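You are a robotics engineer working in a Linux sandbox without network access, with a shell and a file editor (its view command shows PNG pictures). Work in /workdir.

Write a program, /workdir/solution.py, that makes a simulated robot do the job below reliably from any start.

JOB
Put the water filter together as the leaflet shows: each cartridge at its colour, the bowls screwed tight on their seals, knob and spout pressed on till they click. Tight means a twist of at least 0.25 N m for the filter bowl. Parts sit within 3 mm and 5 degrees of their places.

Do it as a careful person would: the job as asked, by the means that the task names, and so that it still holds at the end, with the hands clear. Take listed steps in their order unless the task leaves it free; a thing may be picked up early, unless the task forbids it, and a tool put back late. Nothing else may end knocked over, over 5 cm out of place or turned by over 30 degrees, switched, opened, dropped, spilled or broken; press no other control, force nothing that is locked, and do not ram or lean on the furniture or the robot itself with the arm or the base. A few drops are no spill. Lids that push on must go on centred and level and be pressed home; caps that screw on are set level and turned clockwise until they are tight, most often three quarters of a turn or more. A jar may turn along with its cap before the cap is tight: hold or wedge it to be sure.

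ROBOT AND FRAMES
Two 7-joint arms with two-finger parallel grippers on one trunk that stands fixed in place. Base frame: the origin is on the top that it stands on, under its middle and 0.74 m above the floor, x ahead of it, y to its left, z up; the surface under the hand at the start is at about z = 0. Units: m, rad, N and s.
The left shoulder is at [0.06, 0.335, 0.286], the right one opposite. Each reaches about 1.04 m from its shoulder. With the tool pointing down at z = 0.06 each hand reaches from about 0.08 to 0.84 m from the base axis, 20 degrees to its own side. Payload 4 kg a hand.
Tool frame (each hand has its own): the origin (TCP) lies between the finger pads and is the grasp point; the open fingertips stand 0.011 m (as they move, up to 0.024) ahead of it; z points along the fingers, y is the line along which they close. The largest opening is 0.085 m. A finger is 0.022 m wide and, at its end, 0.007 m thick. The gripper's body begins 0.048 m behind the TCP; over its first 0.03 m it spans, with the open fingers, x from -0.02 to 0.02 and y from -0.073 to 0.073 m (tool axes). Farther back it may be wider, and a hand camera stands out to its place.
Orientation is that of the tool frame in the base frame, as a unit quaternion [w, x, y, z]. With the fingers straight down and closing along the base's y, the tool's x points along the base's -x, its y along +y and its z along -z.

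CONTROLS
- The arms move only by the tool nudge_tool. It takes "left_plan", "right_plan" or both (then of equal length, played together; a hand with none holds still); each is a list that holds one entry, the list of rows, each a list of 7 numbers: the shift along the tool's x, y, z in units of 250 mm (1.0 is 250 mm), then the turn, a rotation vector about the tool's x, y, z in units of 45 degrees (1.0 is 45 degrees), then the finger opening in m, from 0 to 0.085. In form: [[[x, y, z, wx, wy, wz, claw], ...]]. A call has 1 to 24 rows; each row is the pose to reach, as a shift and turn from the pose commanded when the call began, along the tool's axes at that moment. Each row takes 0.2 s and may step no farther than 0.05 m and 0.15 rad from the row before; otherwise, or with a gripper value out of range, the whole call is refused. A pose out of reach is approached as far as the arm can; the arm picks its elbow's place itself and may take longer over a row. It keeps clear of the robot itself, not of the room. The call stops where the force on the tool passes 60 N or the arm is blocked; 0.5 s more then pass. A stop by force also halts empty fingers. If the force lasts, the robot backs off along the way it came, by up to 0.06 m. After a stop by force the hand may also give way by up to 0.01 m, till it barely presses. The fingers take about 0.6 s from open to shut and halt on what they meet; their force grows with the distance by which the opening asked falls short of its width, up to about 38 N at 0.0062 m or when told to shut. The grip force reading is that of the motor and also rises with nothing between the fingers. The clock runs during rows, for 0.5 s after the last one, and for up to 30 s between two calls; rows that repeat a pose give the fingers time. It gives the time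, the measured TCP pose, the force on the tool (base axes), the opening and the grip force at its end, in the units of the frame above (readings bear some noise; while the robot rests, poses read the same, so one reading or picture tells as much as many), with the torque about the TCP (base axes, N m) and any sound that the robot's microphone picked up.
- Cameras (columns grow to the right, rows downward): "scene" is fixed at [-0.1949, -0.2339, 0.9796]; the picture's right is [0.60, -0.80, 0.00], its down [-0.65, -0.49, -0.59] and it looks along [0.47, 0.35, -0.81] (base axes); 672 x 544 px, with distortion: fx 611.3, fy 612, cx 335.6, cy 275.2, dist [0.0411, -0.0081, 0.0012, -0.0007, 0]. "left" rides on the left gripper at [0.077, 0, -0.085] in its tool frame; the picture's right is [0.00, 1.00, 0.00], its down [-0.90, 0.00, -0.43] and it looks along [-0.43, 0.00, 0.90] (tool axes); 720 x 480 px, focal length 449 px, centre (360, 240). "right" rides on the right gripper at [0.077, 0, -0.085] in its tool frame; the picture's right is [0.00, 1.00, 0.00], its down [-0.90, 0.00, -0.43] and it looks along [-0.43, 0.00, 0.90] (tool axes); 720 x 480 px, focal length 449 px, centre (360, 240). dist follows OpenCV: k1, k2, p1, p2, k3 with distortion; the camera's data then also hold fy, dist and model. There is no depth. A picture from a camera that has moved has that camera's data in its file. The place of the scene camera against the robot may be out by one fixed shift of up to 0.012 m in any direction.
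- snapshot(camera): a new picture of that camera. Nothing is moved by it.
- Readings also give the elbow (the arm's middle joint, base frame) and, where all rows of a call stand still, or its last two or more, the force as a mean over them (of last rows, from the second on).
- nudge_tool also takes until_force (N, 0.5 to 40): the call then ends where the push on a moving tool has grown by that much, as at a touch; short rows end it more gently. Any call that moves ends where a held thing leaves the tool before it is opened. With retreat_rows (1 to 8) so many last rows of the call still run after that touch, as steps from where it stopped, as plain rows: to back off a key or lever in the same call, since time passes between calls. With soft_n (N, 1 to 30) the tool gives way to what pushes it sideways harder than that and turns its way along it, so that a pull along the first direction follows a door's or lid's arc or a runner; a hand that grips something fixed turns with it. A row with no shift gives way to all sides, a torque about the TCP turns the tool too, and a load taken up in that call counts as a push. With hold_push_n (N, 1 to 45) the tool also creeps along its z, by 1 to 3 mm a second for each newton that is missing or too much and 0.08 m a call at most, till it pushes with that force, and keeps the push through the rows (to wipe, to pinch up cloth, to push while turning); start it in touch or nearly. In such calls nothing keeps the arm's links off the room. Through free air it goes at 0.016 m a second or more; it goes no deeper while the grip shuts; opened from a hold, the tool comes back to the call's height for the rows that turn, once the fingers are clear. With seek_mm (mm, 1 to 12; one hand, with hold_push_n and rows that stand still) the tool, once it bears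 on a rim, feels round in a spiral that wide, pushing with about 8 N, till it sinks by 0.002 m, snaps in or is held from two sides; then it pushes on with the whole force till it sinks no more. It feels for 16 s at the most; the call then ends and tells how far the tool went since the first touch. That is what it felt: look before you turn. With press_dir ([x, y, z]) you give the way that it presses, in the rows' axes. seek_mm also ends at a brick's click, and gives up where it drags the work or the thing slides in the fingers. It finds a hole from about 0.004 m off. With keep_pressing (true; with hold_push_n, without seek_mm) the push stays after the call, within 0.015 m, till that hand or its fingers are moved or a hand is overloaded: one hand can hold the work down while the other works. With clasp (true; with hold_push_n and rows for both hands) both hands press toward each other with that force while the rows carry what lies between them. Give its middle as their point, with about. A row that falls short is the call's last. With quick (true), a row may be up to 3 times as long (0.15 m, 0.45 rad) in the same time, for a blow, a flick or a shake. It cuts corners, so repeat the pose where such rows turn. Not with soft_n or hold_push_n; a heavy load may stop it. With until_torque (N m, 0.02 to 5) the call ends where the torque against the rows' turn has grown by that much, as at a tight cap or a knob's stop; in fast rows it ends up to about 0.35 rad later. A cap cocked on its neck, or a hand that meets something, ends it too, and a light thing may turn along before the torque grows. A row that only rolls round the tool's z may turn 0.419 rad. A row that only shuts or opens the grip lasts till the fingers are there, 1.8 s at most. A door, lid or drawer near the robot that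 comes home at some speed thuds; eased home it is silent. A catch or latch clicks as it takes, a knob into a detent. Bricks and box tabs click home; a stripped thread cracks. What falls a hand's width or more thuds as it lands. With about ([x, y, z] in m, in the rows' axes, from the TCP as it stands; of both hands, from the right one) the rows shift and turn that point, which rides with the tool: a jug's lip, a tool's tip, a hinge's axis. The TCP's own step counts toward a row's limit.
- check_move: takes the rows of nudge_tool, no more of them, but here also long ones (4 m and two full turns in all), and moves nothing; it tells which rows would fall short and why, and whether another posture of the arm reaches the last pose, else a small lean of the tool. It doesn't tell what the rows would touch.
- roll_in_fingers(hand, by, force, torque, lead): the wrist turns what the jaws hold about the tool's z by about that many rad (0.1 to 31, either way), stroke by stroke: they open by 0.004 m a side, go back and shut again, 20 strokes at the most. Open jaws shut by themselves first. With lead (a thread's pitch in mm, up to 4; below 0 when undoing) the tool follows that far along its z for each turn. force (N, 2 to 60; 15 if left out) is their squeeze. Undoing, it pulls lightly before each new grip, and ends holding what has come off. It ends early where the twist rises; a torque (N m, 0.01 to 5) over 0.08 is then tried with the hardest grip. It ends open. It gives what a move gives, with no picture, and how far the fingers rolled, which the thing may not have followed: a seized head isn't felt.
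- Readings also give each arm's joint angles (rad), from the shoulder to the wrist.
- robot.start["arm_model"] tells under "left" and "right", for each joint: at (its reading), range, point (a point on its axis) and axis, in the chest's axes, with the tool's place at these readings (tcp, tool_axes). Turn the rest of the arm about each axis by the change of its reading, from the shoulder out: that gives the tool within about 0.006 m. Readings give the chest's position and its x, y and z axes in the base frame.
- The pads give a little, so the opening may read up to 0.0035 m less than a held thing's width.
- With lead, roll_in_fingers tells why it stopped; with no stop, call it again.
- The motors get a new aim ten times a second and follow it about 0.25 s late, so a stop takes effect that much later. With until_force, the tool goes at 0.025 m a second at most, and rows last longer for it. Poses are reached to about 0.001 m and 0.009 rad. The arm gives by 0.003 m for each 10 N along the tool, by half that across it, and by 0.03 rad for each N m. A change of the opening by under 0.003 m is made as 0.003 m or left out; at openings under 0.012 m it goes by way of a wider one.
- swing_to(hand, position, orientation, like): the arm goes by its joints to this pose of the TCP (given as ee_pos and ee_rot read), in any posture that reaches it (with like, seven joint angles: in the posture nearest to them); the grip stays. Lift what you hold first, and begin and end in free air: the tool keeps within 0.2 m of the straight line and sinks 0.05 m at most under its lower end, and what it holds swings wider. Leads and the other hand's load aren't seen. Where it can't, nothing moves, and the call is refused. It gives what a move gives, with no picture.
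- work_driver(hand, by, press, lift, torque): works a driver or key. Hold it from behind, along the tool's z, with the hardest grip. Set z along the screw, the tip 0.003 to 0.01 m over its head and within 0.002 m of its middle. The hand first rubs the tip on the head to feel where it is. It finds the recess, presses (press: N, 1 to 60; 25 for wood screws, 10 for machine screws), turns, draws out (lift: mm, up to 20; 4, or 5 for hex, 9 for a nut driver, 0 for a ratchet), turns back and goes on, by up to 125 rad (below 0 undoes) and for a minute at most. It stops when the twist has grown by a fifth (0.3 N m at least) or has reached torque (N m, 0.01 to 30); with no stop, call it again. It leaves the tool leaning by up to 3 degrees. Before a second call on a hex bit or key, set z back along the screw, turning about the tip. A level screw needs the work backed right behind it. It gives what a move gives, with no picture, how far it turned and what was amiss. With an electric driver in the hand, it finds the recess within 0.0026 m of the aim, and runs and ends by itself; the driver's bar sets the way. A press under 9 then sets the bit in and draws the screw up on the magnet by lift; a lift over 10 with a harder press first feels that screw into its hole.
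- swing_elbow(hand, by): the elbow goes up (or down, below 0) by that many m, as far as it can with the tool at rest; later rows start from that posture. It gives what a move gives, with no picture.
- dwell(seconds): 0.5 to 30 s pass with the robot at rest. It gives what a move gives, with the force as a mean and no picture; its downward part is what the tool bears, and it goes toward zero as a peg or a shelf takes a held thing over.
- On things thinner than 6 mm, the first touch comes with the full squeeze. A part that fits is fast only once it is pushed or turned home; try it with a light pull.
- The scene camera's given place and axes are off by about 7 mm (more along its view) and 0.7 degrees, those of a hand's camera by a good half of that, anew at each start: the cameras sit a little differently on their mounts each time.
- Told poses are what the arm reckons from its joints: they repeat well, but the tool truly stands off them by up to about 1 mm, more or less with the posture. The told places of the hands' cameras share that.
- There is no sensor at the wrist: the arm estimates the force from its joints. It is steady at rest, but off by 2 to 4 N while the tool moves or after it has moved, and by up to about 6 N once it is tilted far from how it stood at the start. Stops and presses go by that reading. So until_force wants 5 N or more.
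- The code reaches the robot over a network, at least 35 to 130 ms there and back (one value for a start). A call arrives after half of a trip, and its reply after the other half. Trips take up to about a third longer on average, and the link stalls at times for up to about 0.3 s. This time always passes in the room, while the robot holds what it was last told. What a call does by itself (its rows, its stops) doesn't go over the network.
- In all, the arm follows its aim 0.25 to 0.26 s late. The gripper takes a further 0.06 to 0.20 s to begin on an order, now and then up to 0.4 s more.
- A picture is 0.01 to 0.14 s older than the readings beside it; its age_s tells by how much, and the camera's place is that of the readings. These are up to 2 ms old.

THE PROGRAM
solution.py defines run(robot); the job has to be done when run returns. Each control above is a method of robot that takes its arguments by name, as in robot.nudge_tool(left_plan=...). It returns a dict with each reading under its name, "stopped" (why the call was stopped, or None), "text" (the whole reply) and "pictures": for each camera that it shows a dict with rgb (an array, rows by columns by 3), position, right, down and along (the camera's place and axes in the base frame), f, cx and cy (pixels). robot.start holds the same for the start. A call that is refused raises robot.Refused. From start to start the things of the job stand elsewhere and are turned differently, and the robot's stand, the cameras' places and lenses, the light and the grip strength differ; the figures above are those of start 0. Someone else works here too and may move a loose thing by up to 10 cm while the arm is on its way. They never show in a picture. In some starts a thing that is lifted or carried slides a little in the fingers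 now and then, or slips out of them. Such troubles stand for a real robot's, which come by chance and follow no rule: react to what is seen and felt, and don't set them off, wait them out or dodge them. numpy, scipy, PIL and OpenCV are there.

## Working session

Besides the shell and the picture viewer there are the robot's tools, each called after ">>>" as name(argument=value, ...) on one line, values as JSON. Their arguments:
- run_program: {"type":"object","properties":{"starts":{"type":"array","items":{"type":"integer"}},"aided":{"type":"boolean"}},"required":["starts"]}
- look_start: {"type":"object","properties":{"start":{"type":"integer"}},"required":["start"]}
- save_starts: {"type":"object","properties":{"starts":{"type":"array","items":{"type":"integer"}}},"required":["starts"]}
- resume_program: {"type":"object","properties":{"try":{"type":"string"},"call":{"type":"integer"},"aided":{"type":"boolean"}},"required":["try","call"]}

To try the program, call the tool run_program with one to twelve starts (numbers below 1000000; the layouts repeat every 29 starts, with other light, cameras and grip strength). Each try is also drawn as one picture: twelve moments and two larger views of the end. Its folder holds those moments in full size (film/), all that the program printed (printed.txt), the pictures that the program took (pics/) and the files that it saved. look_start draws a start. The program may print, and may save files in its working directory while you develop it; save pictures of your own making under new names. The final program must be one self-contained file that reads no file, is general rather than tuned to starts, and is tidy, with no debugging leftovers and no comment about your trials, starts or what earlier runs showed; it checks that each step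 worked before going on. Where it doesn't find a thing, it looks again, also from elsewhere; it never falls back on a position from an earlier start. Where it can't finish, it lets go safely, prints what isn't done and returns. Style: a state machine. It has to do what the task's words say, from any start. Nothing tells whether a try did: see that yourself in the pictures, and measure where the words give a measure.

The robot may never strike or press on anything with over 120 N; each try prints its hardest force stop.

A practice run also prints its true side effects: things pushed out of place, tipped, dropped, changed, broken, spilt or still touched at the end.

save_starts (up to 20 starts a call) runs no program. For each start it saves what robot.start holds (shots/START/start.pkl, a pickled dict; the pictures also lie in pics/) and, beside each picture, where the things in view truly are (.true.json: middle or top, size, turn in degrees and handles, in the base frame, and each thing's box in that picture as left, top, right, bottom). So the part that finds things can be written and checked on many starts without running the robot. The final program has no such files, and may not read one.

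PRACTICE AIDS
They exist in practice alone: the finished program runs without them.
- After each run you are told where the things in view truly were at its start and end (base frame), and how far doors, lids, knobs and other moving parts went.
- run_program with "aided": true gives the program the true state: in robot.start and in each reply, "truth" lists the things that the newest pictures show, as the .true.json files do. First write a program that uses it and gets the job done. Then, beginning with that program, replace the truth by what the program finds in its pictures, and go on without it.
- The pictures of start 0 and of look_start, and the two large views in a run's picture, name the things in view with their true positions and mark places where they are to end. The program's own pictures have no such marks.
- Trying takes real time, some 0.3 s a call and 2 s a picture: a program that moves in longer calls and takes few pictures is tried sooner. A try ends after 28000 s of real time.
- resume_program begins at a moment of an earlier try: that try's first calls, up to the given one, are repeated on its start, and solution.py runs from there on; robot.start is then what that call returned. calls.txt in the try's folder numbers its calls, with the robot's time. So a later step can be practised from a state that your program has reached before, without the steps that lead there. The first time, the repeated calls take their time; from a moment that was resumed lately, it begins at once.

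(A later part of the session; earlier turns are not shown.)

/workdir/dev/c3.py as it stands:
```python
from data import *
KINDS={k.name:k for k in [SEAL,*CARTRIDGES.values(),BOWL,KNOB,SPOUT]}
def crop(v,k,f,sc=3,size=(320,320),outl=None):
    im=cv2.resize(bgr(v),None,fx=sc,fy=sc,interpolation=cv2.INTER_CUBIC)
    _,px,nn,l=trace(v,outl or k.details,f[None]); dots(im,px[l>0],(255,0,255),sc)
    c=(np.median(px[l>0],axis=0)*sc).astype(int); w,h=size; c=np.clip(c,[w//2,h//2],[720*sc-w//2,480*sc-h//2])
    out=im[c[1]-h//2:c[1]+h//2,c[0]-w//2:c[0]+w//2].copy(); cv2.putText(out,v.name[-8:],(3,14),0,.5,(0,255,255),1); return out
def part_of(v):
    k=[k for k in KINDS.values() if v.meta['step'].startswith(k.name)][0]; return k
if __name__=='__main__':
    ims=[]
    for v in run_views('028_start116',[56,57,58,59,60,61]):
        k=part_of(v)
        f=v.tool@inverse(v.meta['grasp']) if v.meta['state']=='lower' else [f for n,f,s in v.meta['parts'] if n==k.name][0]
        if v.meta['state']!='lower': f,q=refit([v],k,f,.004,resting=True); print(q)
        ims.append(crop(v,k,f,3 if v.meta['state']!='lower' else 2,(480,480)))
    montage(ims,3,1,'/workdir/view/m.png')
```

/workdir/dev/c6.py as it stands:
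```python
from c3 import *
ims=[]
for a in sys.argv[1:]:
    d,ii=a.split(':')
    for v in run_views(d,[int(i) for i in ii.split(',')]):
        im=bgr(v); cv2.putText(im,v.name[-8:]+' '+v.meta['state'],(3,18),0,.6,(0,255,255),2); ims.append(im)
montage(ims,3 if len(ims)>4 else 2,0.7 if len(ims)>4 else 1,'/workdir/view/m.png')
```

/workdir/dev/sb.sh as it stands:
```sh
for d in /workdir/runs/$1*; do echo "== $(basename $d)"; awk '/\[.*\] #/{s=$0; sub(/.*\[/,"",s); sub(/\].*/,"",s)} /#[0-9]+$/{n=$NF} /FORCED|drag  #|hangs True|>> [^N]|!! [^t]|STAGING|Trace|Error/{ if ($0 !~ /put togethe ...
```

>>> run_program(starts=[463,464,475,476,477,478,479,480,481,482,483,484], aided=true)

```text
start 463: the program ran to its end; ended at 1502 s after 770 calls; force stops 0; side effects: none; picture: runs/063_start463/film.png
truly, at the start (base frame, m): rubber seal middle [0.186, 0.251, 0.023], turned -76.0 degrees; white cartridge middle [0.385, 0.346, 0.052], turned 29.0 degrees; rubber seal middle [0.206, 0.173, 0.023], turned -76.0 degrees; green cartridge middle [0.316, 0.389, 0.052], turned -99.0 degrees; rubber seal middle [0.226, 0.096, 0.023], turned -76.0 degrees; black cartridge middle [0.343, 0.478, 0.052], turned -32.0 degrees; filter bowl middle [0.324, -0.188, 0.028], turned -59.0 degrees; filter bowl middle [0.507, -0.124, 0.028], turned 71.0 degrees; filter bowl middle [0.384, -0.331, 0.028], turned -157.0 degrees; spout middle [0.252, -0.006, 0.086], turned 14.0 degrees; tap knob middle [0.296, -0.079, 0.013], turned -3.0 degrees; parts board middle [0.214, 0.142, 0.016], turned -76.0 degrees; leaflet middle [0.651, 0.166, 0.133], turned -94.0 degrees
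truly, at the end (base frame, m): 
The water filter is put together.
setbacks 6

start 464: the program ran to its end; ended at 1564 s after 753 calls; force stops 0; side effects: none; picture: runs/063_start464/film.png
truly, at the start (base frame, m): rubber seal middle [0.244, 0.319, 0.023], turned -87.0 degrees; white cartridge middle [0.452, 0.507, 0.052], turned -85.0 degrees; rubber seal middle [0.248, 0.24, 0.023], turned -87.0 degrees; green cartridge middle [0.326, 0.573, 0.052], turned 80.0 degrees; rubber seal middle [0.252, 0.16, 0.023], turned -87.0 degrees; filter bowl middle [0.193, -0.097, 0.028], turned -83.0 degrees; filter bowl middle [0.413, -0.061, 0.028], turned 94.0 degrees; filter bowl middle [0.447, -0.258, 0.028], turned 146.0 degrees; spout middle [0.257, 0.055, 0.086], turned 3.0 degrees; tap knob middle [0.12, 0.05, 0.013], turned 103.0 degrees; leaflet middle [0.627, 0.27, 0.133], turned -97.0 degrees; parts board middle [0.249, 0.208, 0.016], turned -87.0 degrees
truly, at the end (base frame, m): 
The water filter is put together.
setbacks 6

start 475: the program ran to its end; ended at 1304 s after 670 calls; force stops 0; side effects: none; picture: runs/063_start475/film.png
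truly, at the start (base frame, m): rubber seal middle [0.209, 0.298, 0.023], turned -90.0 degrees; white cartridge middle [0.325, 0.389, 0.052], turned 162.0 degrees; rubber seal middle [0.209, 0.218, 0.023], turned -90.0 degrees; green cartridge middle [0.397, 0.516, 0.052], turned 84.0 degrees; rubber seal middle [0.209, 0.138, 0.023], turned -90.0 degrees; black cartridge middle [0.211, 0.443, 0.052], turned 120.0 degrees; filter bowl middle [0.242, -0.136, 0.028], turned 130.0 degrees; filter bowl middle [0.458, -0.264, 0.028], turned 42.0 degrees; filter bowl middle [0.281, -0.275, 0.028], turned 117.0 degrees; spout middle [0.209, 0.034, 0.086], turned 0.0 degrees; tap knob middle [0.258, -0.045, 0.013], turned -63.0 degrees; leaflet middle [0.571, 0.075, 0.133], turned -95.0 degrees; parts board middle [0.209, 0.186, 0.016], turned -90.0 degrees
truly, at the end (base frame, m): 
Not done: bowl at the black neck, knob, spout.
setbacks 15

start 476: the program ran to its end; ended at 1177 s after 713 calls; force stops 0; side effects: wf bowl1 on the floor; picture: runs/063_start476/film.png
truly, at the start (base frame, m): rubber seal middle [0.264, 0.299, 0.023], turned -101.0 degrees; white cartridge middle [0.476, 0.371, 0.052], turned 97.0 degrees; rubber seal middle [0.248, 0.221, 0.023], turned -101.0 degrees; green cartridge middle [0.357, 0.407, 0.052], turned 12.0 degrees; rubber seal middle [0.232, 0.143, 0.023], turned -101.0 degrees; black cartridge middle [0.155, 0.408, 0.052], turned 152.0 degrees; filter bowl middle [0.298, -0.161, 0.028], turned -67.0 degrees; filter bowl middle [0.44, -0.117, 0.028], turned -92.0 degrees; filter bowl middle [0.342, -0.285, 0.028], turned 51.0 degrees; spout middle [0.211, 0.04, 0.086], turned -11.0 degrees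; parts board middle [0.241, 0.19, 0.016], turned -101.0 degrees; leaflet middle [0.653, -0.015, 0.133], turned -91.0 degrees
truly, at the end (base frame, m): black cartridge middle [0.395, 0.052, 0.086], turned -35.0 degrees; filter bowl middle [0.298, -0.161, 0.028], turned -67.0 degrees; filter bowl middle [0.342, -0.285, 0.028], turned 51.0 degrees; spout middle [0.211, 0.04, 0.086], turned -12.0 degrees; tap knob middle [0.202, -0.133, 0.013], turned -31.0 degrees
Not done: bowl at the white neck, bowl at the green neck, bowl at the black neck, knob, spout, finding the bowl.
setbacks 3

start 477: the program ran to its end; ended at 1482 s after 756 calls; force stops 0; side effects: none; picture: runs/063_start477/film.png
truly, at the start (base frame, m): rubber seal middle [0.223, 0.294, 0.023], turned -89.0 degrees; white cartridge middle [0.472, 0.33, 0.052], turned 44.0 degrees; rubber seal middle [0.224, 0.214, 0.023], turned -89.0 degrees; green cartridge middle [0.493, 0.493, 0.052], turned -13.0 degrees; rubber seal middle [0.226, 0.134, 0.023], turned -89.0 degrees; black cartridge middle [0.291, 0.415, 0.052], turned 48.0 degrees; filter bowl middle [0.238, -0.195, 0.028], turned -83.0 degrees; filter bowl middle [0.503, -0.17, 0.028], turned 93.0 degrees; filter bowl middle [0.407, -0.308, 0.028], turned 59.0 degrees; spout middle [0.228, 0.029, 0.086], turned 1.0 degrees; tap knob middle [0.188, -0.081, 0.013], turned 13.0 degrees; leaflet middle [0.627, 0.164, 0.133], turned -92.0 degrees; parts board middle [0.225, 0.182, 0.016], turned -89.0 degrees
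truly, at the end (base frame, m): rubber seal middle [0.394, 0.052, 0.037], turned -102.0 degrees; white cartridge middle [0.395, 0.228, 0.086], turned -83.0 degrees; rubber seal middle [0.394, 0.228, 0.037], turned -93.0 degrees; green cartridge middle [0.395, 0.14, 0.086], turned -69.0 degrees; rubber seal middle [0.394, 0.14, 0.037], turned -90.0 degrees; black cartridge middle [0.395, 0.052, 0.086], turned -12.0 degrees; filter bowl middle [0.395, 0.14, 0.093], turned 145.0 degrees; filter bowl middle [0.395, 0.228, 0.093], turned 10.0 degrees; filter bowl middle [0.395, 0.052, 0.093], turned -133.0 degrees; spout middle [0.385, -0.035, 0.111], turned -89.0 degrees; tap knob middle [0.368, -0.035, 0.055], turned 3.0 degrees
The water filter is put together.
setbacks 6

start 478: the program ran to its end; ended at 1375 s after 708 calls; force stops 0; side effects: none; picture: runs/063_start478/film.png
truly, at the start (base frame, m): rubber seal middle [0.29, 0.308, 0.023], turned -111.0 degrees; white cartridge middle [0.435, 0.384, 0.052], turned 87.0 degrees; rubber seal middle [0.261, 0.234, 0.023], turned -111.0 degrees; green cartridge middle [0.417, 0.494, 0.052], turned -51.0 degrees; rubber seal middle [0.233, 0.159, 0.023], turned -111.0 degrees; black cartridge middle [0.299, 0.41, 0.052], turned 10.0 degrees; filter bowl middle [0.183, -0.127, 0.028], turned 106.0 degrees; filter bowl middle [0.408, -0.152, 0.028], turned -84.0 degrees; filter bowl middle [0.455, -0.331, 0.028], turned -115.0 degrees; spout middle [0.195, 0.062, 0.086], turned -21.0 degrees; tap knob middle [0.234, -0.02, 0.013], turned 180.0 degrees; leaflet middle [0.602, 0.199, 0.133], turned -95.0 degrees; parts board middle [0.25, 0.204, 0.016], turned -111.0 degrees
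truly, at the end (base frame, m): 
The water filter is put together.
setbacks 6

start 479: the program ran to its end; ended at 1751 s after 831 calls; force stops 0; side effects: none; picture: runs/063_start479/film.png
truly, at the start (base frame, m): rubber seal middle [0.186, 0.337, 0.023], turned -75.0 degrees; white cartridge middle [0.406, 0.452, 0.052], turned 46.0 degrees; rubber seal middle [0.207, 0.26, 0.023], turned -75.0 degrees; green cartridge middle [0.533, 0.547, 0.052], turned -144.0 degrees; rubber seal middle [0.228, 0.182, 0.023], turned -75.0 degrees; black cartridge middle [0.212, 0.464, 0.052], turned 14.0 degrees; filter bowl middle [0.311, -0.138, 0.028], turned 150.0 degrees; filter bowl middle [0.605, -0.127, 0.028], turned -57.0 degrees; filter bowl middle [0.438, -0.266, 0.028], turned -39.0 degrees; spout middle [0.255, 0.082, 0.086], turned 15.0 degrees; tap knob middle [0.157, 0.034, 0.013], turned -166.0 degrees; parts board middle [0.215, 0.229, 0.016], turned -75.0 degrees; leaflet middle [0.641, 0.221, 0.133], turned -85.0 degrees
truly, at the end (base frame, m): 
The water filter is put together.
setbacks 7

start 480: the program ran to its end; ended at 1878 s after 1054 calls; force stops 0; side effects: wf spout on the floor; picture: runs/063_start480/film.png
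truly, at the start (base frame, m): rubber seal middle [0.404, -0.135, 0.023], turned 1.0 degrees; white cartridge middle [0.325, 0.113, 0.052], turned -33.0 degrees; rubber seal middle [0.484, -0.133, 0.023], turned 1.0 degrees; green cartridge middle [0.253, 0.111, 0.052], turned -177.0 degrees; rubber seal middle [0.564, -0.132, 0.023], turned 1.0 degrees; black cartridge middle [0.263, -0.131, 0.052], turned 59.0 degrees; filter bowl middle [0.668, -0.269, 0.028], turned -2.0 degrees; filter bowl middle [0.781, 0.087, 0.028], turned 165.0 degrees; filter bowl middle [0.982, 0.056, 0.028], turned -58.0 degrees; spout middle [0.668, -0.13, 0.086], turned 91.0 degrees; tap knob middle [0.744, -0.143, 0.013], turned 157.0 degrees; parts board middle [0.516, -0.133, 0.016], turned 1.0 degrees; leaflet middle [0.523, 0.31, 0.133], turned 3.0 degrees
truly, at the end (base frame, m): rubber seal middle [0.422, 0.044, 0.037], turned -1.0 degrees; white cartridge middle [0.422, 0.045, 0.086], turned -31.0 degrees; rubber seal middle [0.509, 0.045, 0.037], turned 54.0 degrees; green cartridge middle [0.51, 0.046, 0.086], turned -89.0 degrees; rubber seal middle [0.598, 0.044, 0.037], turned 1.0 degrees; black cartridge middle [0.598, 0.045, 0.086], turned 1.0 degrees; filter bowl middle [0.51, 0.045, 0.093], turned 20.0 degrees; filter bowl middle [0.598, 0.045, 0.093], turned 82.0 degrees; filter bowl middle [0.422, 0.045, 0.093], turned 116.0 degrees; spout middle [0.839, -0.576, -0.732], turned -68.0 degrees; tap knob middle [0.685, 0.018, 0.055], turned -140.0 degrees; leaflet middle [0.523, 0.31, 0.133], turned 3.0 degrees
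Not done: spout, finding the spout.
setbacks 9

start 481: the program ran to its end; ended at 1794 s after 916 calls; force stops 0; side effects: none; picture: runs/063_start481/film.png
truly, at the start (base frame, m): rubber seal middle [0.231, 0.233, 0.023], turned -89.0 degrees; white cartridge middle [0.284, 0.334, 0.052], turned 51.0 degrees; rubber seal middle [0.233, 0.153, 0.023], turned -89.0 degrees; green cartridge middle [0.423, 0.355, 0.052], turned 46.0 degrees; rubber seal middle [0.234, 0.073, 0.023], turned -89.0 degrees; black cartridge middle [0.13, 0.208, 0.052], turned -69.0 degrees; filter bowl middle [0.217, -0.292, 0.028], turned 117.0 degrees; filter bowl middle [0.51, -0.301, 0.028], turned 22.0 degrees; filter bowl middle [0.366, -0.388, 0.028], turned -6.0 degrees; spout middle [0.236, -0.031, 0.086], turned 1.0 degrees; tap knob middle [0.18, -0.083, 0.013], turned 156.0 degrees; leaflet middle [0.538, 0.022, 0.133], turned -98.0 degrees; parts board middle [0.233, 0.121, 0.016], turned -89.0 degrees
truly, at the end (base frame, m): 
The water filter is put together.
setbacks 9

start 482: the program ran to its end; ended at 1553 s after 801 calls; force stops 0; side effects: none; picture: runs/063_start482/film.png
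truly, at the start (base frame, m): rubber seal middle [0.214, 0.311, 0.023], turned -97.0 degrees; white cartridge middle [0.44, 0.396, 0.052], turned 45.0 degrees; rubber seal middle [0.205, 0.232, 0.023], turned -97.0 degrees; green cartridge middle [0.228, 0.422, 0.052], turned -130.0 degrees; black cartridge middle [0.111, 0.461, 0.052], turned 173.0 degrees; filter bowl middle [0.31, -0.119, 0.028], turned -58.0 degrees; filter bowl middle [0.439, -0.175, 0.028], turned 7.0 degrees; filter bowl middle [0.321, -0.288, 0.028], turned 128.0 degrees; spout middle [0.184, 0.049, 0.086], turned -7.0 degrees; tap knob middle [0.094, 0.05, 0.013], turned 7.0 degrees; leaflet middle [0.612, 0.123, 0.133], turned -91.0 degrees
truly, at the end (base frame, m): rubber seal middle [0.344, 0.278, 0.037], turned -66.0 degrees; white cartridge middle [0.344, 0.278, 0.086], turned -102.0 degrees; rubber seal middle [0.345, 0.191, 0.037], turned -104.0 degrees; green cartridge middle [0.344, 0.19, 0.086], turned -101.0 degrees; rubber seal middle [0.344, 0.103, 0.037], turned -90.0 degrees; black cartridge middle [0.345, 0.102, 0.086], turned 35.0 degrees; filter bowl middle [0.345, 0.278, 0.093], turned -54.0 degrees; filter bowl middle [0.345, 0.19, 0.093], turned -168.0 degrees; filter bowl middle [0.345, 0.102, 0.093], turned -133.0 degrees; spout middle [0.335, 0.015, 0.111], turned -90.0 degrees; tap knob middle [0.318, 0.015, 0.055], turned 74.0 degrees
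The water filter is put together.
setbacks 6

start 483: the program ran to its end; ended at 1640 s after 869 calls; force stops 0; side effects: none; picture: runs/063_start483/film.png
truly, at the start (base frame, m): rubber seal middle [0.181, 0.126, 0.023], turned -92.0 degrees; white cartridge middle [0.293, 0.401, 0.052], turned 110.0 degrees; rubber seal middle [0.178, 0.046, 0.023], turned -92.0 degrees; green cartridge middle [0.184, 0.424, 0.052], turned -61.0 degrees; rubber seal middle [0.175, -0.033, 0.023], turned -92.0 degrees; black cartridge middle [0.03, 0.187, 0.052], turned 142.0 degrees; filter bowl middle [0.171, -0.262, 0.028], turned -88.0 degrees; filter bowl middle [0.366, -0.266, 0.028], turned 179.0 degrees; filter bowl middle [0.244, -0.391, 0.028], turned -87.0 degrees; spout middle [0.171, -0.138, 0.086], turned -2.0 degrees; tap knob middle [0.065, -0.083, 0.013], turned 139.0 degrees; leaflet middle [0.528, 0.04, 0.133], turned -84.0 degrees
truly, at the end (base frame, m): rubber seal middle [0.295, 0.177, 0.037], turned -135.0 degrees; white cartridge middle [0.296, 0.178, 0.086], turned 22.0 degrees; green cartridge middle [0.294, 0.09, 0.086], turned -14.0 degrees; rubber seal middle [0.294, 0.002, 0.037], turned -146.0 degrees; black cartridge middle [0.294, 0.003, 0.086], turned 98.0 degrees; filter bowl middle [0.295, 0.09, 0.093], turned 131.0 degrees; filter bowl middle [0.295, 0.178, 0.093], turned 103.0 degrees; filter bowl middle [0.295, 0.002, 0.093], turned 3.0 degrees; spout middle [0.285, -0.085, 0.111], turned -90.0 degrees; tap knob middle [0.268, -0.085, 0.055], turned -119.0 degrees
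The water filter is put together.
setbacks 8

start 484: the program ran to its end; ended at 1235 s after 666 calls; force stops 0; side effects: none; picture: runs/063_start484/film.png
truly, at the start (base frame, m): rubber seal middle [0.724, 0.08, 0.023], turned -177.0 degrees; white cartridge middle [0.821, -0.006, 0.052], turned 60.0 degrees; rubber seal middle [0.645, 0.076, 0.023], turned -177.0 degrees; green cartridge middle [0.881, 0.079, 0.052], turned -16.0 degrees; rubber seal middle [0.565, 0.072, 0.023], turned -177.0 degrees; black cartridge middle [0.808, 0.104, 0.052], turned -119.0 degrees; filter bowl middle [0.214, 0.129, 0.028], turned 74.0 degrees; filter bowl middle [0.296, -0.111, 0.028], turned 14.0 degrees; filter bowl middle [0.147, -0.154, 0.028], turned 15.0 degrees; spout middle [0.46, 0.066, 0.086], turned -87.0 degrees; tap knob middle [0.476, 0.18, 0.013], turned -60.0 degrees; leaflet middle [0.484, -0.302, 0.133], turned 179.0 degrees; parts board middle [0.613, 0.074, 0.016], turned -177.0 degrees
truly, at the end (base frame, m): rubber seal middle [0.502, -0.046, 0.037], turned 168.0 degrees; white cartridge middle [0.679, -0.045, 0.086], turned 74.0 degrees; rubber seal middle [0.677, -0.045, 0.037], turned 63.0 degrees; green cartridge middle [0.589, -0.045, 0.086], turned -32.0 degrees; rubber seal middle [0.59, -0.046, 0.037], turned 131.0 degrees; black cartridge middle [0.502, -0.045, 0.086], turned 152.0 degrees; filter bowl middle [0.59, -0.045, 0.093], turned 76.0 degrees; filter bowl middle [0.678, -0.045, 0.093], turned 33.0 degrees; filter bowl middle [0.502, -0.045, 0.093], turned 101.0 degrees; spout middle [0.415, -0.035, 0.111], turned -180.0 degrees; tap knob middle [0.415, -0.018, 0.055], turned 135.0 degrees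; leaflet middle [0.484, -0.306, 0.133], turned 180.0 degrees
The water filter is put together.
setbacks 5
```

```bash
cd /workdir && sh dev/sb.sh 063 | grep -v "forced\.\|FORCED\|STAGING" | cut -c1-140; for n in 475 476 480; do grep FORCED runs/063_start$n/log.txt | tail -1; done
```

```text
== 063_start463
 904.7 >> Setback in pick: the right hand has no clear way.  {bowl at the green neck #84}
== 063_start464
 678.3 >> Setback in pick: the bowl is not where it was.  {bowl at the white neck #70}
== 063_start475
 698.7 drag  #77  {bowl at the white neck #77}
 731.4 drag  #81  {bowl at the white neck #81}
 731.4 >> Setback in drag: no hand can get at the bowl.  {bowl at the white neck #81}
 760.6 drag  #85  {bowl at the white neck #85}
 760.6 >> Setback in drag: no hand can get at the bowl.  {bowl at the white neck #85}
 782.2 drag  #89  {bowl at the white neck #89}
 782.2 >> Setback in drag: no hand can get at the bowl.  {bowl at the white neck #89}
1138.7 drag  #103  {bowl at the black neck #103}
1138.7 >> Setback in drag: no hand can get at the bowl.  {bowl at the black neck #103}
1152.4 drag  #105  {bowl at the black neck #105}
1152.4 >> Setback in drag: no hand can get at the bowl.  {bowl at the black neck #105}
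1165.2 drag  #107  {bowl at the black neck #107}
1165.2 >> Setback in drag: no hand can get at the bowl.  {bowl at the black neck #107}
1181.1 drag  #109  {bowl at the black neck #109}
1181.1 >> Setback in drag: no hand can get at the bowl.  {bowl at the black neck #109}
1194.7 drag  #111  {bowl at the black neck #111}
1194.7 >> Setback in drag: no hand can get at the bowl.  {bowl at the black neck #111}
1206.2 drag  #113  {bowl at the black neck #113}
1206.2 >> Setback in drag: no hand can get at the bowl.  {bowl at the black neck #113}
1220.3 drag  #115  {bowl at the black neck #115}
1220.3 >> Setback in drag: no hand can get at the bowl.  {bowl at the black neck #115}
1248.5 drag  #117  {bowl at the black neck #117}
1248.5 >> Setback in drag: no hand can get at the bowl.  {bowl at the black neck #117}
1285.0 drag  #121  {bowl at the black neck #121}
1285.0 >> Setback in drag: no hand can get at the bowl.  {bowl at the black neck #121}
== 063_start476
 499.1 drag  #51  {white cartridge at the white neck #51}
== 063_start477
 209.2 >> Setback in pick: the fingers closed to 0.000 m, which is not the seal.  {seal at the white neck #20}
== 063_start478
 443.7 >> Setback in bring: the part slipped out of the left hand.  {white cartridge at the white neck #43}
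 457.2 drag  #47  {white cartridge at the white neck #47}
== 063_start479
1013.1 >> Setback in pick: the bowl is not where it was.  {bowl at the green neck #98}
1565.1 >> Setback in pick: the spout is not where it was.  {spout #126}
== 063_start480
 609.1 drag  #76  {bowl at the black neck #76}
 609.1 >> Setback in drag: no hand can get at the bowl.  {bowl at the black neck #76}
 618.6 drag  #78  {bowl at the black neck #78}
 618.6 >> Setback in drag: no hand can get at the bowl.  {bowl at the black neck #78}
 629.3 drag  #80  {bowl at the black neck #80}
 671.9 drag  #83  {bowl at the black neck #83}
1038.5 >> Setback in pick: the part slipped out of the right hand.  {bowl at the white neck #99}
1509.1 >> Setback in examine: the pictures of the spout don't agree.  {spout #139}
== 063_start481
 626.3 >> Setback in bring: the part slipped out of the left hand.  {white cartridge at the white neck #56}
 769.0 >> Setback in bring: the part slipped out of the right hand.  {bowl at the white neck #77}
1408.5 >> Setback in pick: the knob is not where it was.  {knob #104}
1433.5 >> Setback in pick: the fingers closed to 0.034 m, which is not the knob.  {knob #107}
== 063_start482
1414.6 >> Setback in examine: the pictures of the spout don't agree.  {spout #118}
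== 063_start483
 508.5 >> Setback in check: the white cartridge at the white neck does not sit right.  {white cartridge at the white neck #49}
 525.9 drag  #55  {white cartridge at the white neck #55}
1222.4 >> Setback in pick: the bowl is not where it was.  {bowl at the black neck #101}
1377.6 >> Setback in pick: the right arm finds no way to a resting place.  {knob #109}
== 063_start484
 216.8   !!  None reach  {seal at the white neck #23}
 224.9   !!  None reach  {seal at the white neck #23}
 676.9    FORCED SLIP at [357.0, 142.0, 288.0]
 692.8    FORCED SLIP at [369.0, 132.0, 240.0]
1376.0    FORCED SLIP at [674.0, -10.0, 201.0]
```

```bash
cd /workdir && p(){ grep -v "swing" runs/063_start$1/log.txt | awk -v a=$2 -v b=$3 '$1>=a && $1<=b' | cut -c1-135; }; echo 475; p 475 676 732 | grep -v "measure\|recover\|search\|lost"; echo 480; p 480 1370 1512| grep -v "measure\|recover\|search\|lost"; echo 481;  p 481 600 627| grep -v "measure\|recover\|search\|lost"; p 481 745 770| grep -v "measure\|recover\|search\|lost"; cd dev; python c6.py 063_start475:75,76,79,80 063_start480:133,134,135,136,137
```

```text
475
 676.9    FORCED SLIP at [357.0, 142.0, 288.0]
 676.9 >> Setback in bring: forced.
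 676.9    LOSE bowl at [243.0, -136.0, 29.0] tilt 90
 682.1 examine [bowl at the white neck] #73
 698.7    at [444.0, 85.0, 28.0] tilt 90
 698.7 plan  #77
 698.7 drag  #77
 713.9    feel short 11.7 z 80.4
 717.6 examine [bowl at the white neck] #77
 731.4    at [433.0, 120.0, 29.0] tilt 90
 731.4 plan  #81
 731.4 drag  #81
 731.4 >> Setback in drag: no hand can get at the bowl.
480
1376.0   !! thud None 
1376.0    FORCED SLIP at [674.0, -10.0, 201.0]
1376.0 >> Setback in bring: forced.
1376.0    LOSE spout err [7.7, -0.1, -26.0] tilt 2/6 yawerr -1
1382.4 examine [spout] #128
1397.3    err [-1.0, -0.6, -2.2] tilt 85/85 yawerr -67
1397.3 plan  #130
1397.3    right hold [-0.0, -20.0, 85.0] tilt -45 on head cpu 0.2
1397.3 pick  #130
1409.4    offset [0.1, -0.2, -0.0] err [-0.9, -0.8, -2.2] tilt 85/85 yawerr -67
1414.9    feel short 0.5 z 32.6
1417.4    width 0.0082 51.3
1417.4 bring  #131
1428.5 lower  #131
1433.3    hand ['r', 'l'] expected err [1.7, 3.6, 1.4] tilt 0/1 yawerr 2 fitted err [1.8, 1.2, 1.3] tilt 0/1 yawerr 1
1437.3    feel short 29.7 z 139.8
1440.7   push 10 z 122.9 [-1.4, -3.3, 3.0]  stopped in row 5 (right hand): it sank and bears again, or is held from two sides; the comm
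1453.9    hand ['r', 'l'] expected err [0.4, 2.2, 0.9] tilt 1/1 yawerr 2 fitted err [0.6, 3.3, 8.9] tilt 6/1 yawerr 2
1457.7    hand ['r', 'l'] expected err [0.8, 2.2, 1.2] tilt 0/1 yawerr 1 fitted err [0.9, 4.8, 2.2] tilt 1/1 yawerr 1
1463.4    feel short 33.8 z 143.2
1473.8   push 10 z 121.9 [-0.2, -2.9, 3.0]  stopped in row 5 (right hand): it sank and bears again, or is held from two sides; the comm
1475.1    hand ['r', 'l'] expected err [0.2, 4.6, -0.1] tilt 0/7 yawerr 1 fitted err [0.7, 3.7, 5.9] tilt 3/7 yawerr 1
1479.2 examine [spout] #139
1509.1    LOSE spout err [-129.6, 644.0, 844.6] tilt 0/93 yawerr 164
1509.1 >> Setback in examine: the pictures of the spout don't agree.
481
 610.2    offset [-0.1, 0.1, 0.0] err [0.6, 0.3, 0.0] tilt 90/90
 616.3    feel short 0.4 z 35.2
 618.9    width 0.0353 51.4
 618.9 bring  #56
 626.3 >> Setback in bring: the part slipped out of the left hand.
 626.3    LOSE white cartridge err [0.6, 0.3, 0.0] tilt 90/90
 754.4    at [216.0, -292.0, 29.0] tilt 90
 754.4 plan  #76
 754.4    right hold [10.0, 0.0, 91.0] tilt 60 on head cpu 0.4
 754.4 pick  #76
 759.8    offset [-0.8, -0.3, -0.0] at [216.0, -293.0, 29.0] tilt 90
 765.6    feel short 0.6 z 39.5
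 768.2    width 0.0567 0.0
 768.2 bring  #77
 769.0 >> Setback in bring: the part slipped out of the right hand.
 769.0    LOSE bowl at [216.0, -293.0, 29.0] tilt 90
```

View /workdir/view/m.png

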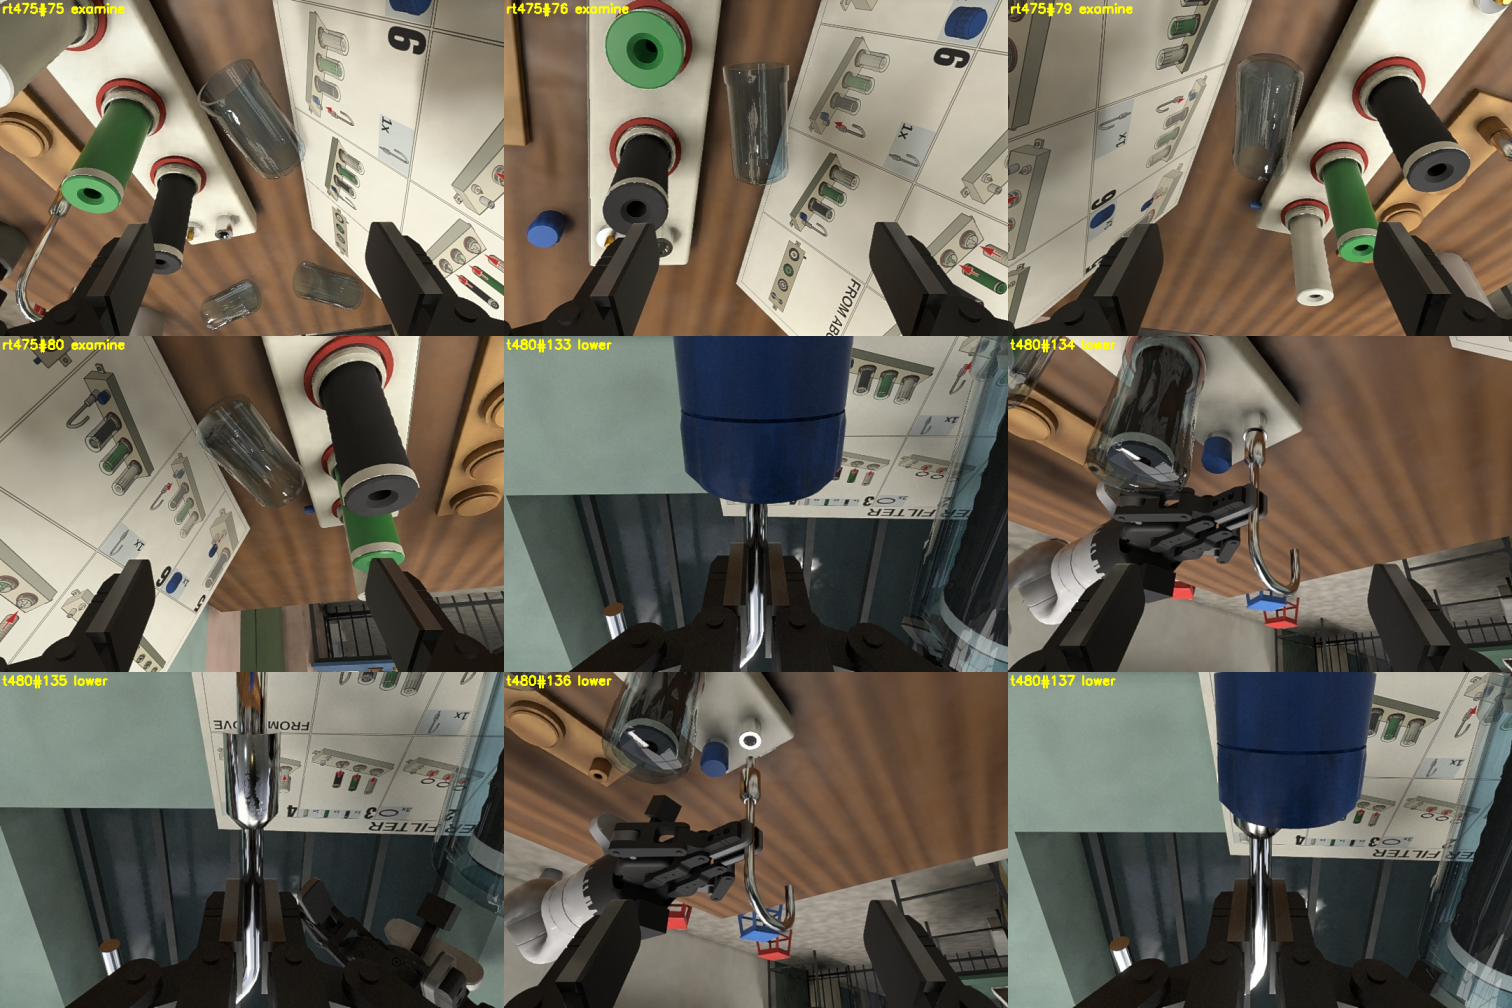

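```bash
cd /workdir && for d in runs/059* runs/06[013]*; do awk -v d=${d#runs/} '/examine \[spout\]/{p=1} p&&/ hold \[.*on head/{h=$0; sub(/.*hold/,"",h); sub(/on head.*/,"",h); side=(h!~/12[0-9]\.0\]/); if(side){printf "\n%s %s:",d,h; s=1; n=0} else s=0} s&&/lower  #/{n=1} s&&n&&/feel short/{printf " feel %s",$4} s&&n&&/push 10/{printf " seek"} s&&n&&/^ *[0-9.]+ +(err|LOSE)/{t=$0; sub(/.*tilt/,"",t); sub(/yaw.*/,"",t); printf " -> tilt%s",t; s=0}' $d/log.txt; done | sort -k4,4 -k3,3 | cut -c1-120 | sed 's/\.0//g' | awk 'NF' | sort -t, -k3,3
```

```text
059_start437  [-0, -19, 45] tilt -0 :
060_start458  [-0, 19, 45] tilt -0 : feel 12.1 -> tilt 0/1 
061_start459  [-0, 19, 45] tilt -0 : feel 29.1 seek -> tilt 0/1 
060_start457  [-0, -19, 45] tilt -0 : feel 31.2 seek -> tilt 0/95 
063_start482  [0, 19, 45] tilt 0 : feel 12 -> tilt 3/2 
059_start435  [-0, -18, 51] tilt -0 : feel 26.2 seek -> tilt 0/2 
059_start437  [-0, 18, 51] tilt -0 : feel 28 seek -> tilt 0/1 
060_start449  [0, -18, 51] tilt 0 : feel 0.4 feel 10.5 -> tilt 0/2 
063_start464  [0, 18, 51] tilt 0 : feel 10.1
060_start450  [0, -18, 51] tilt 0 : feel 11.9 -> tilt 0/1 
060_start455  [0, 18, 51] tilt 0 : feel 15.4 -> tilt 0/1 
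063_start477  [0, -18, 51] tilt 0 : feel 26.2 seek -> tilt 0/1 
061_start460  [0, -18, 51] tilt 0 : feel 8.5
061_start463  [-0, 20, 85] tilt -45 :
060_start447  [-0, 20, 85] tilt -45 : feel 10.7 -> tilt 0/1 
063_start481  [-0, -20, 85] tilt -45 : feel 13.2
063_start480  [-0, -20, 85] tilt -45 : feel 29.7 seek feel 33.8 seek -> tilt 0/93 
061_start463  [-0, 20, 85] tilt -45 : feel 32.5 seek -> tilt 0/93 
063_start479  [0, 20, 85] tilt 45 :
061_start466  [0, 20, 85] tilt 45 : feel 10.7 -> tilt 0/1 
061_start465  [0, 20, 85] tilt 45 : feel 11.5 -> tilt 0/1 
060_start454  [0, -20, 85] tilt 45 : feel 11.8
061_start462  [0, -20, 85] tilt 45 : feel 27.4 seek -> tilt 0/1 
063_start479  [0, 20, 85] tilt 45 : feel 27.6 seek
061_start469  [0, -20, 85] tilt 45 : feel 28 seek -> tilt 0/1 
061_start470  [0, 20, 85] tilt 45 : feel 28.3 seek -> tilt 1/1 
060_start452  [0, -20, 85] tilt 45 : feel 29.1 seek -> tilt 1/2 
060_start449  [0, 20, 85] tilt 45 : feel 29.4 seek -> tilt 0/93 
061_start461  [0, -20, 85] tilt 45 : feel 30.5 seek -> tilt 0/1 
063_start482  [0, 20, 85] tilt 45 : feel 30.6 seek feel 10.5 -> tilt 0/61 
060_start453  [0, 20, 85] tilt 45 : feel 8.2 -> tilt 0/90 
060_start451  [0, 20, 85] tilt 45 : feel 9.3 -> tilt 0/0 
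```

```bash
cd /workdir && ls src dev && wc -l src/* && cat dev/build.sh
```

```text
dev:
base.py
build.sh
c1.py
c10.py
c11.py
c2.py
c3.py
c4.py
c5.py
c6.py
c7.py
c8.py
c9.py
col.py
d1.py
data.py
e1.py
e2.py
e3.py
e4.py
e5.py
e6.py
e_a.py
ed.py
f1.py
f2.py
f3.py
f4.py
f5.py
f6.py
f7.py
fake.py
final_057.py
g1.py
g2.py
g3.py
g4.py
g5.py
geo0.py
heads.pkl
hooks.py
k0.pkl
kin.py
lastpics.py
ld.py
m1.py
mc.py
mc2.py
mc3.py
mc4.py
mem.py
montage.py
o_cap.py
o_d1.py
o_d2.py
o_d3.py
o_dr.py
o_drop.py
o_ks.py
o_mix.py
o_noseal.py
o_s.py
p1.py
q1.py
q10.py
q11.py
q12.py
q13.py
q2.py
q3.py
q5.py
q6.py
q7.py
q8.py
q9.py
r1.py
r2.py
r3.py
r4.py
r5.py
s1.py
s2.py
s3.py
s4.py
s5.py
sb.sh
shape.py
sim.py
t1.py
t2.py
t3.py
t4.py
t5.py
t6.py
v1.py
v2.py
v3.py
v4.py
w1.py
w10.py
w2.py
w3.py
w4.py
w5.py
w6.py
w7.py
w8.py
w9.py
x1.py
x2.py
x_common.py
x_knob_ok.py
x_mast.py
x_rel.py
x_run.py
x_seal_ok.py
x_swing.py
xb.sh

src:
00_head.py
10_geometry.py
20_arm.py
30_views.py
32_outlines.py
40_things.py
45_finding.py
50_scene.py
55_plans.py
60_job.py
    12 src/00_head.py
   175 src/10_geometry.py
   400 src/20_arm.py
    92 src/30_views.py
   212 src/32_outlines.py
   147 src/40_things.py
   299 src/45_finding.py
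   201 src/50_scene.py
   201 src/55_plans.py
   646 src/60_job.py
  2385 total
cd /workdir; if [ "$1" = final ]; then cat src/[0-9]*.py > solution.py; else cat src/[0-9]*.py dev/hooks.py $1 > solution.py; fi; python -c "import ast;ast.parse(open('solution.py').read())"; python -m pyflakes solution.py 2>/dev/null | head
```

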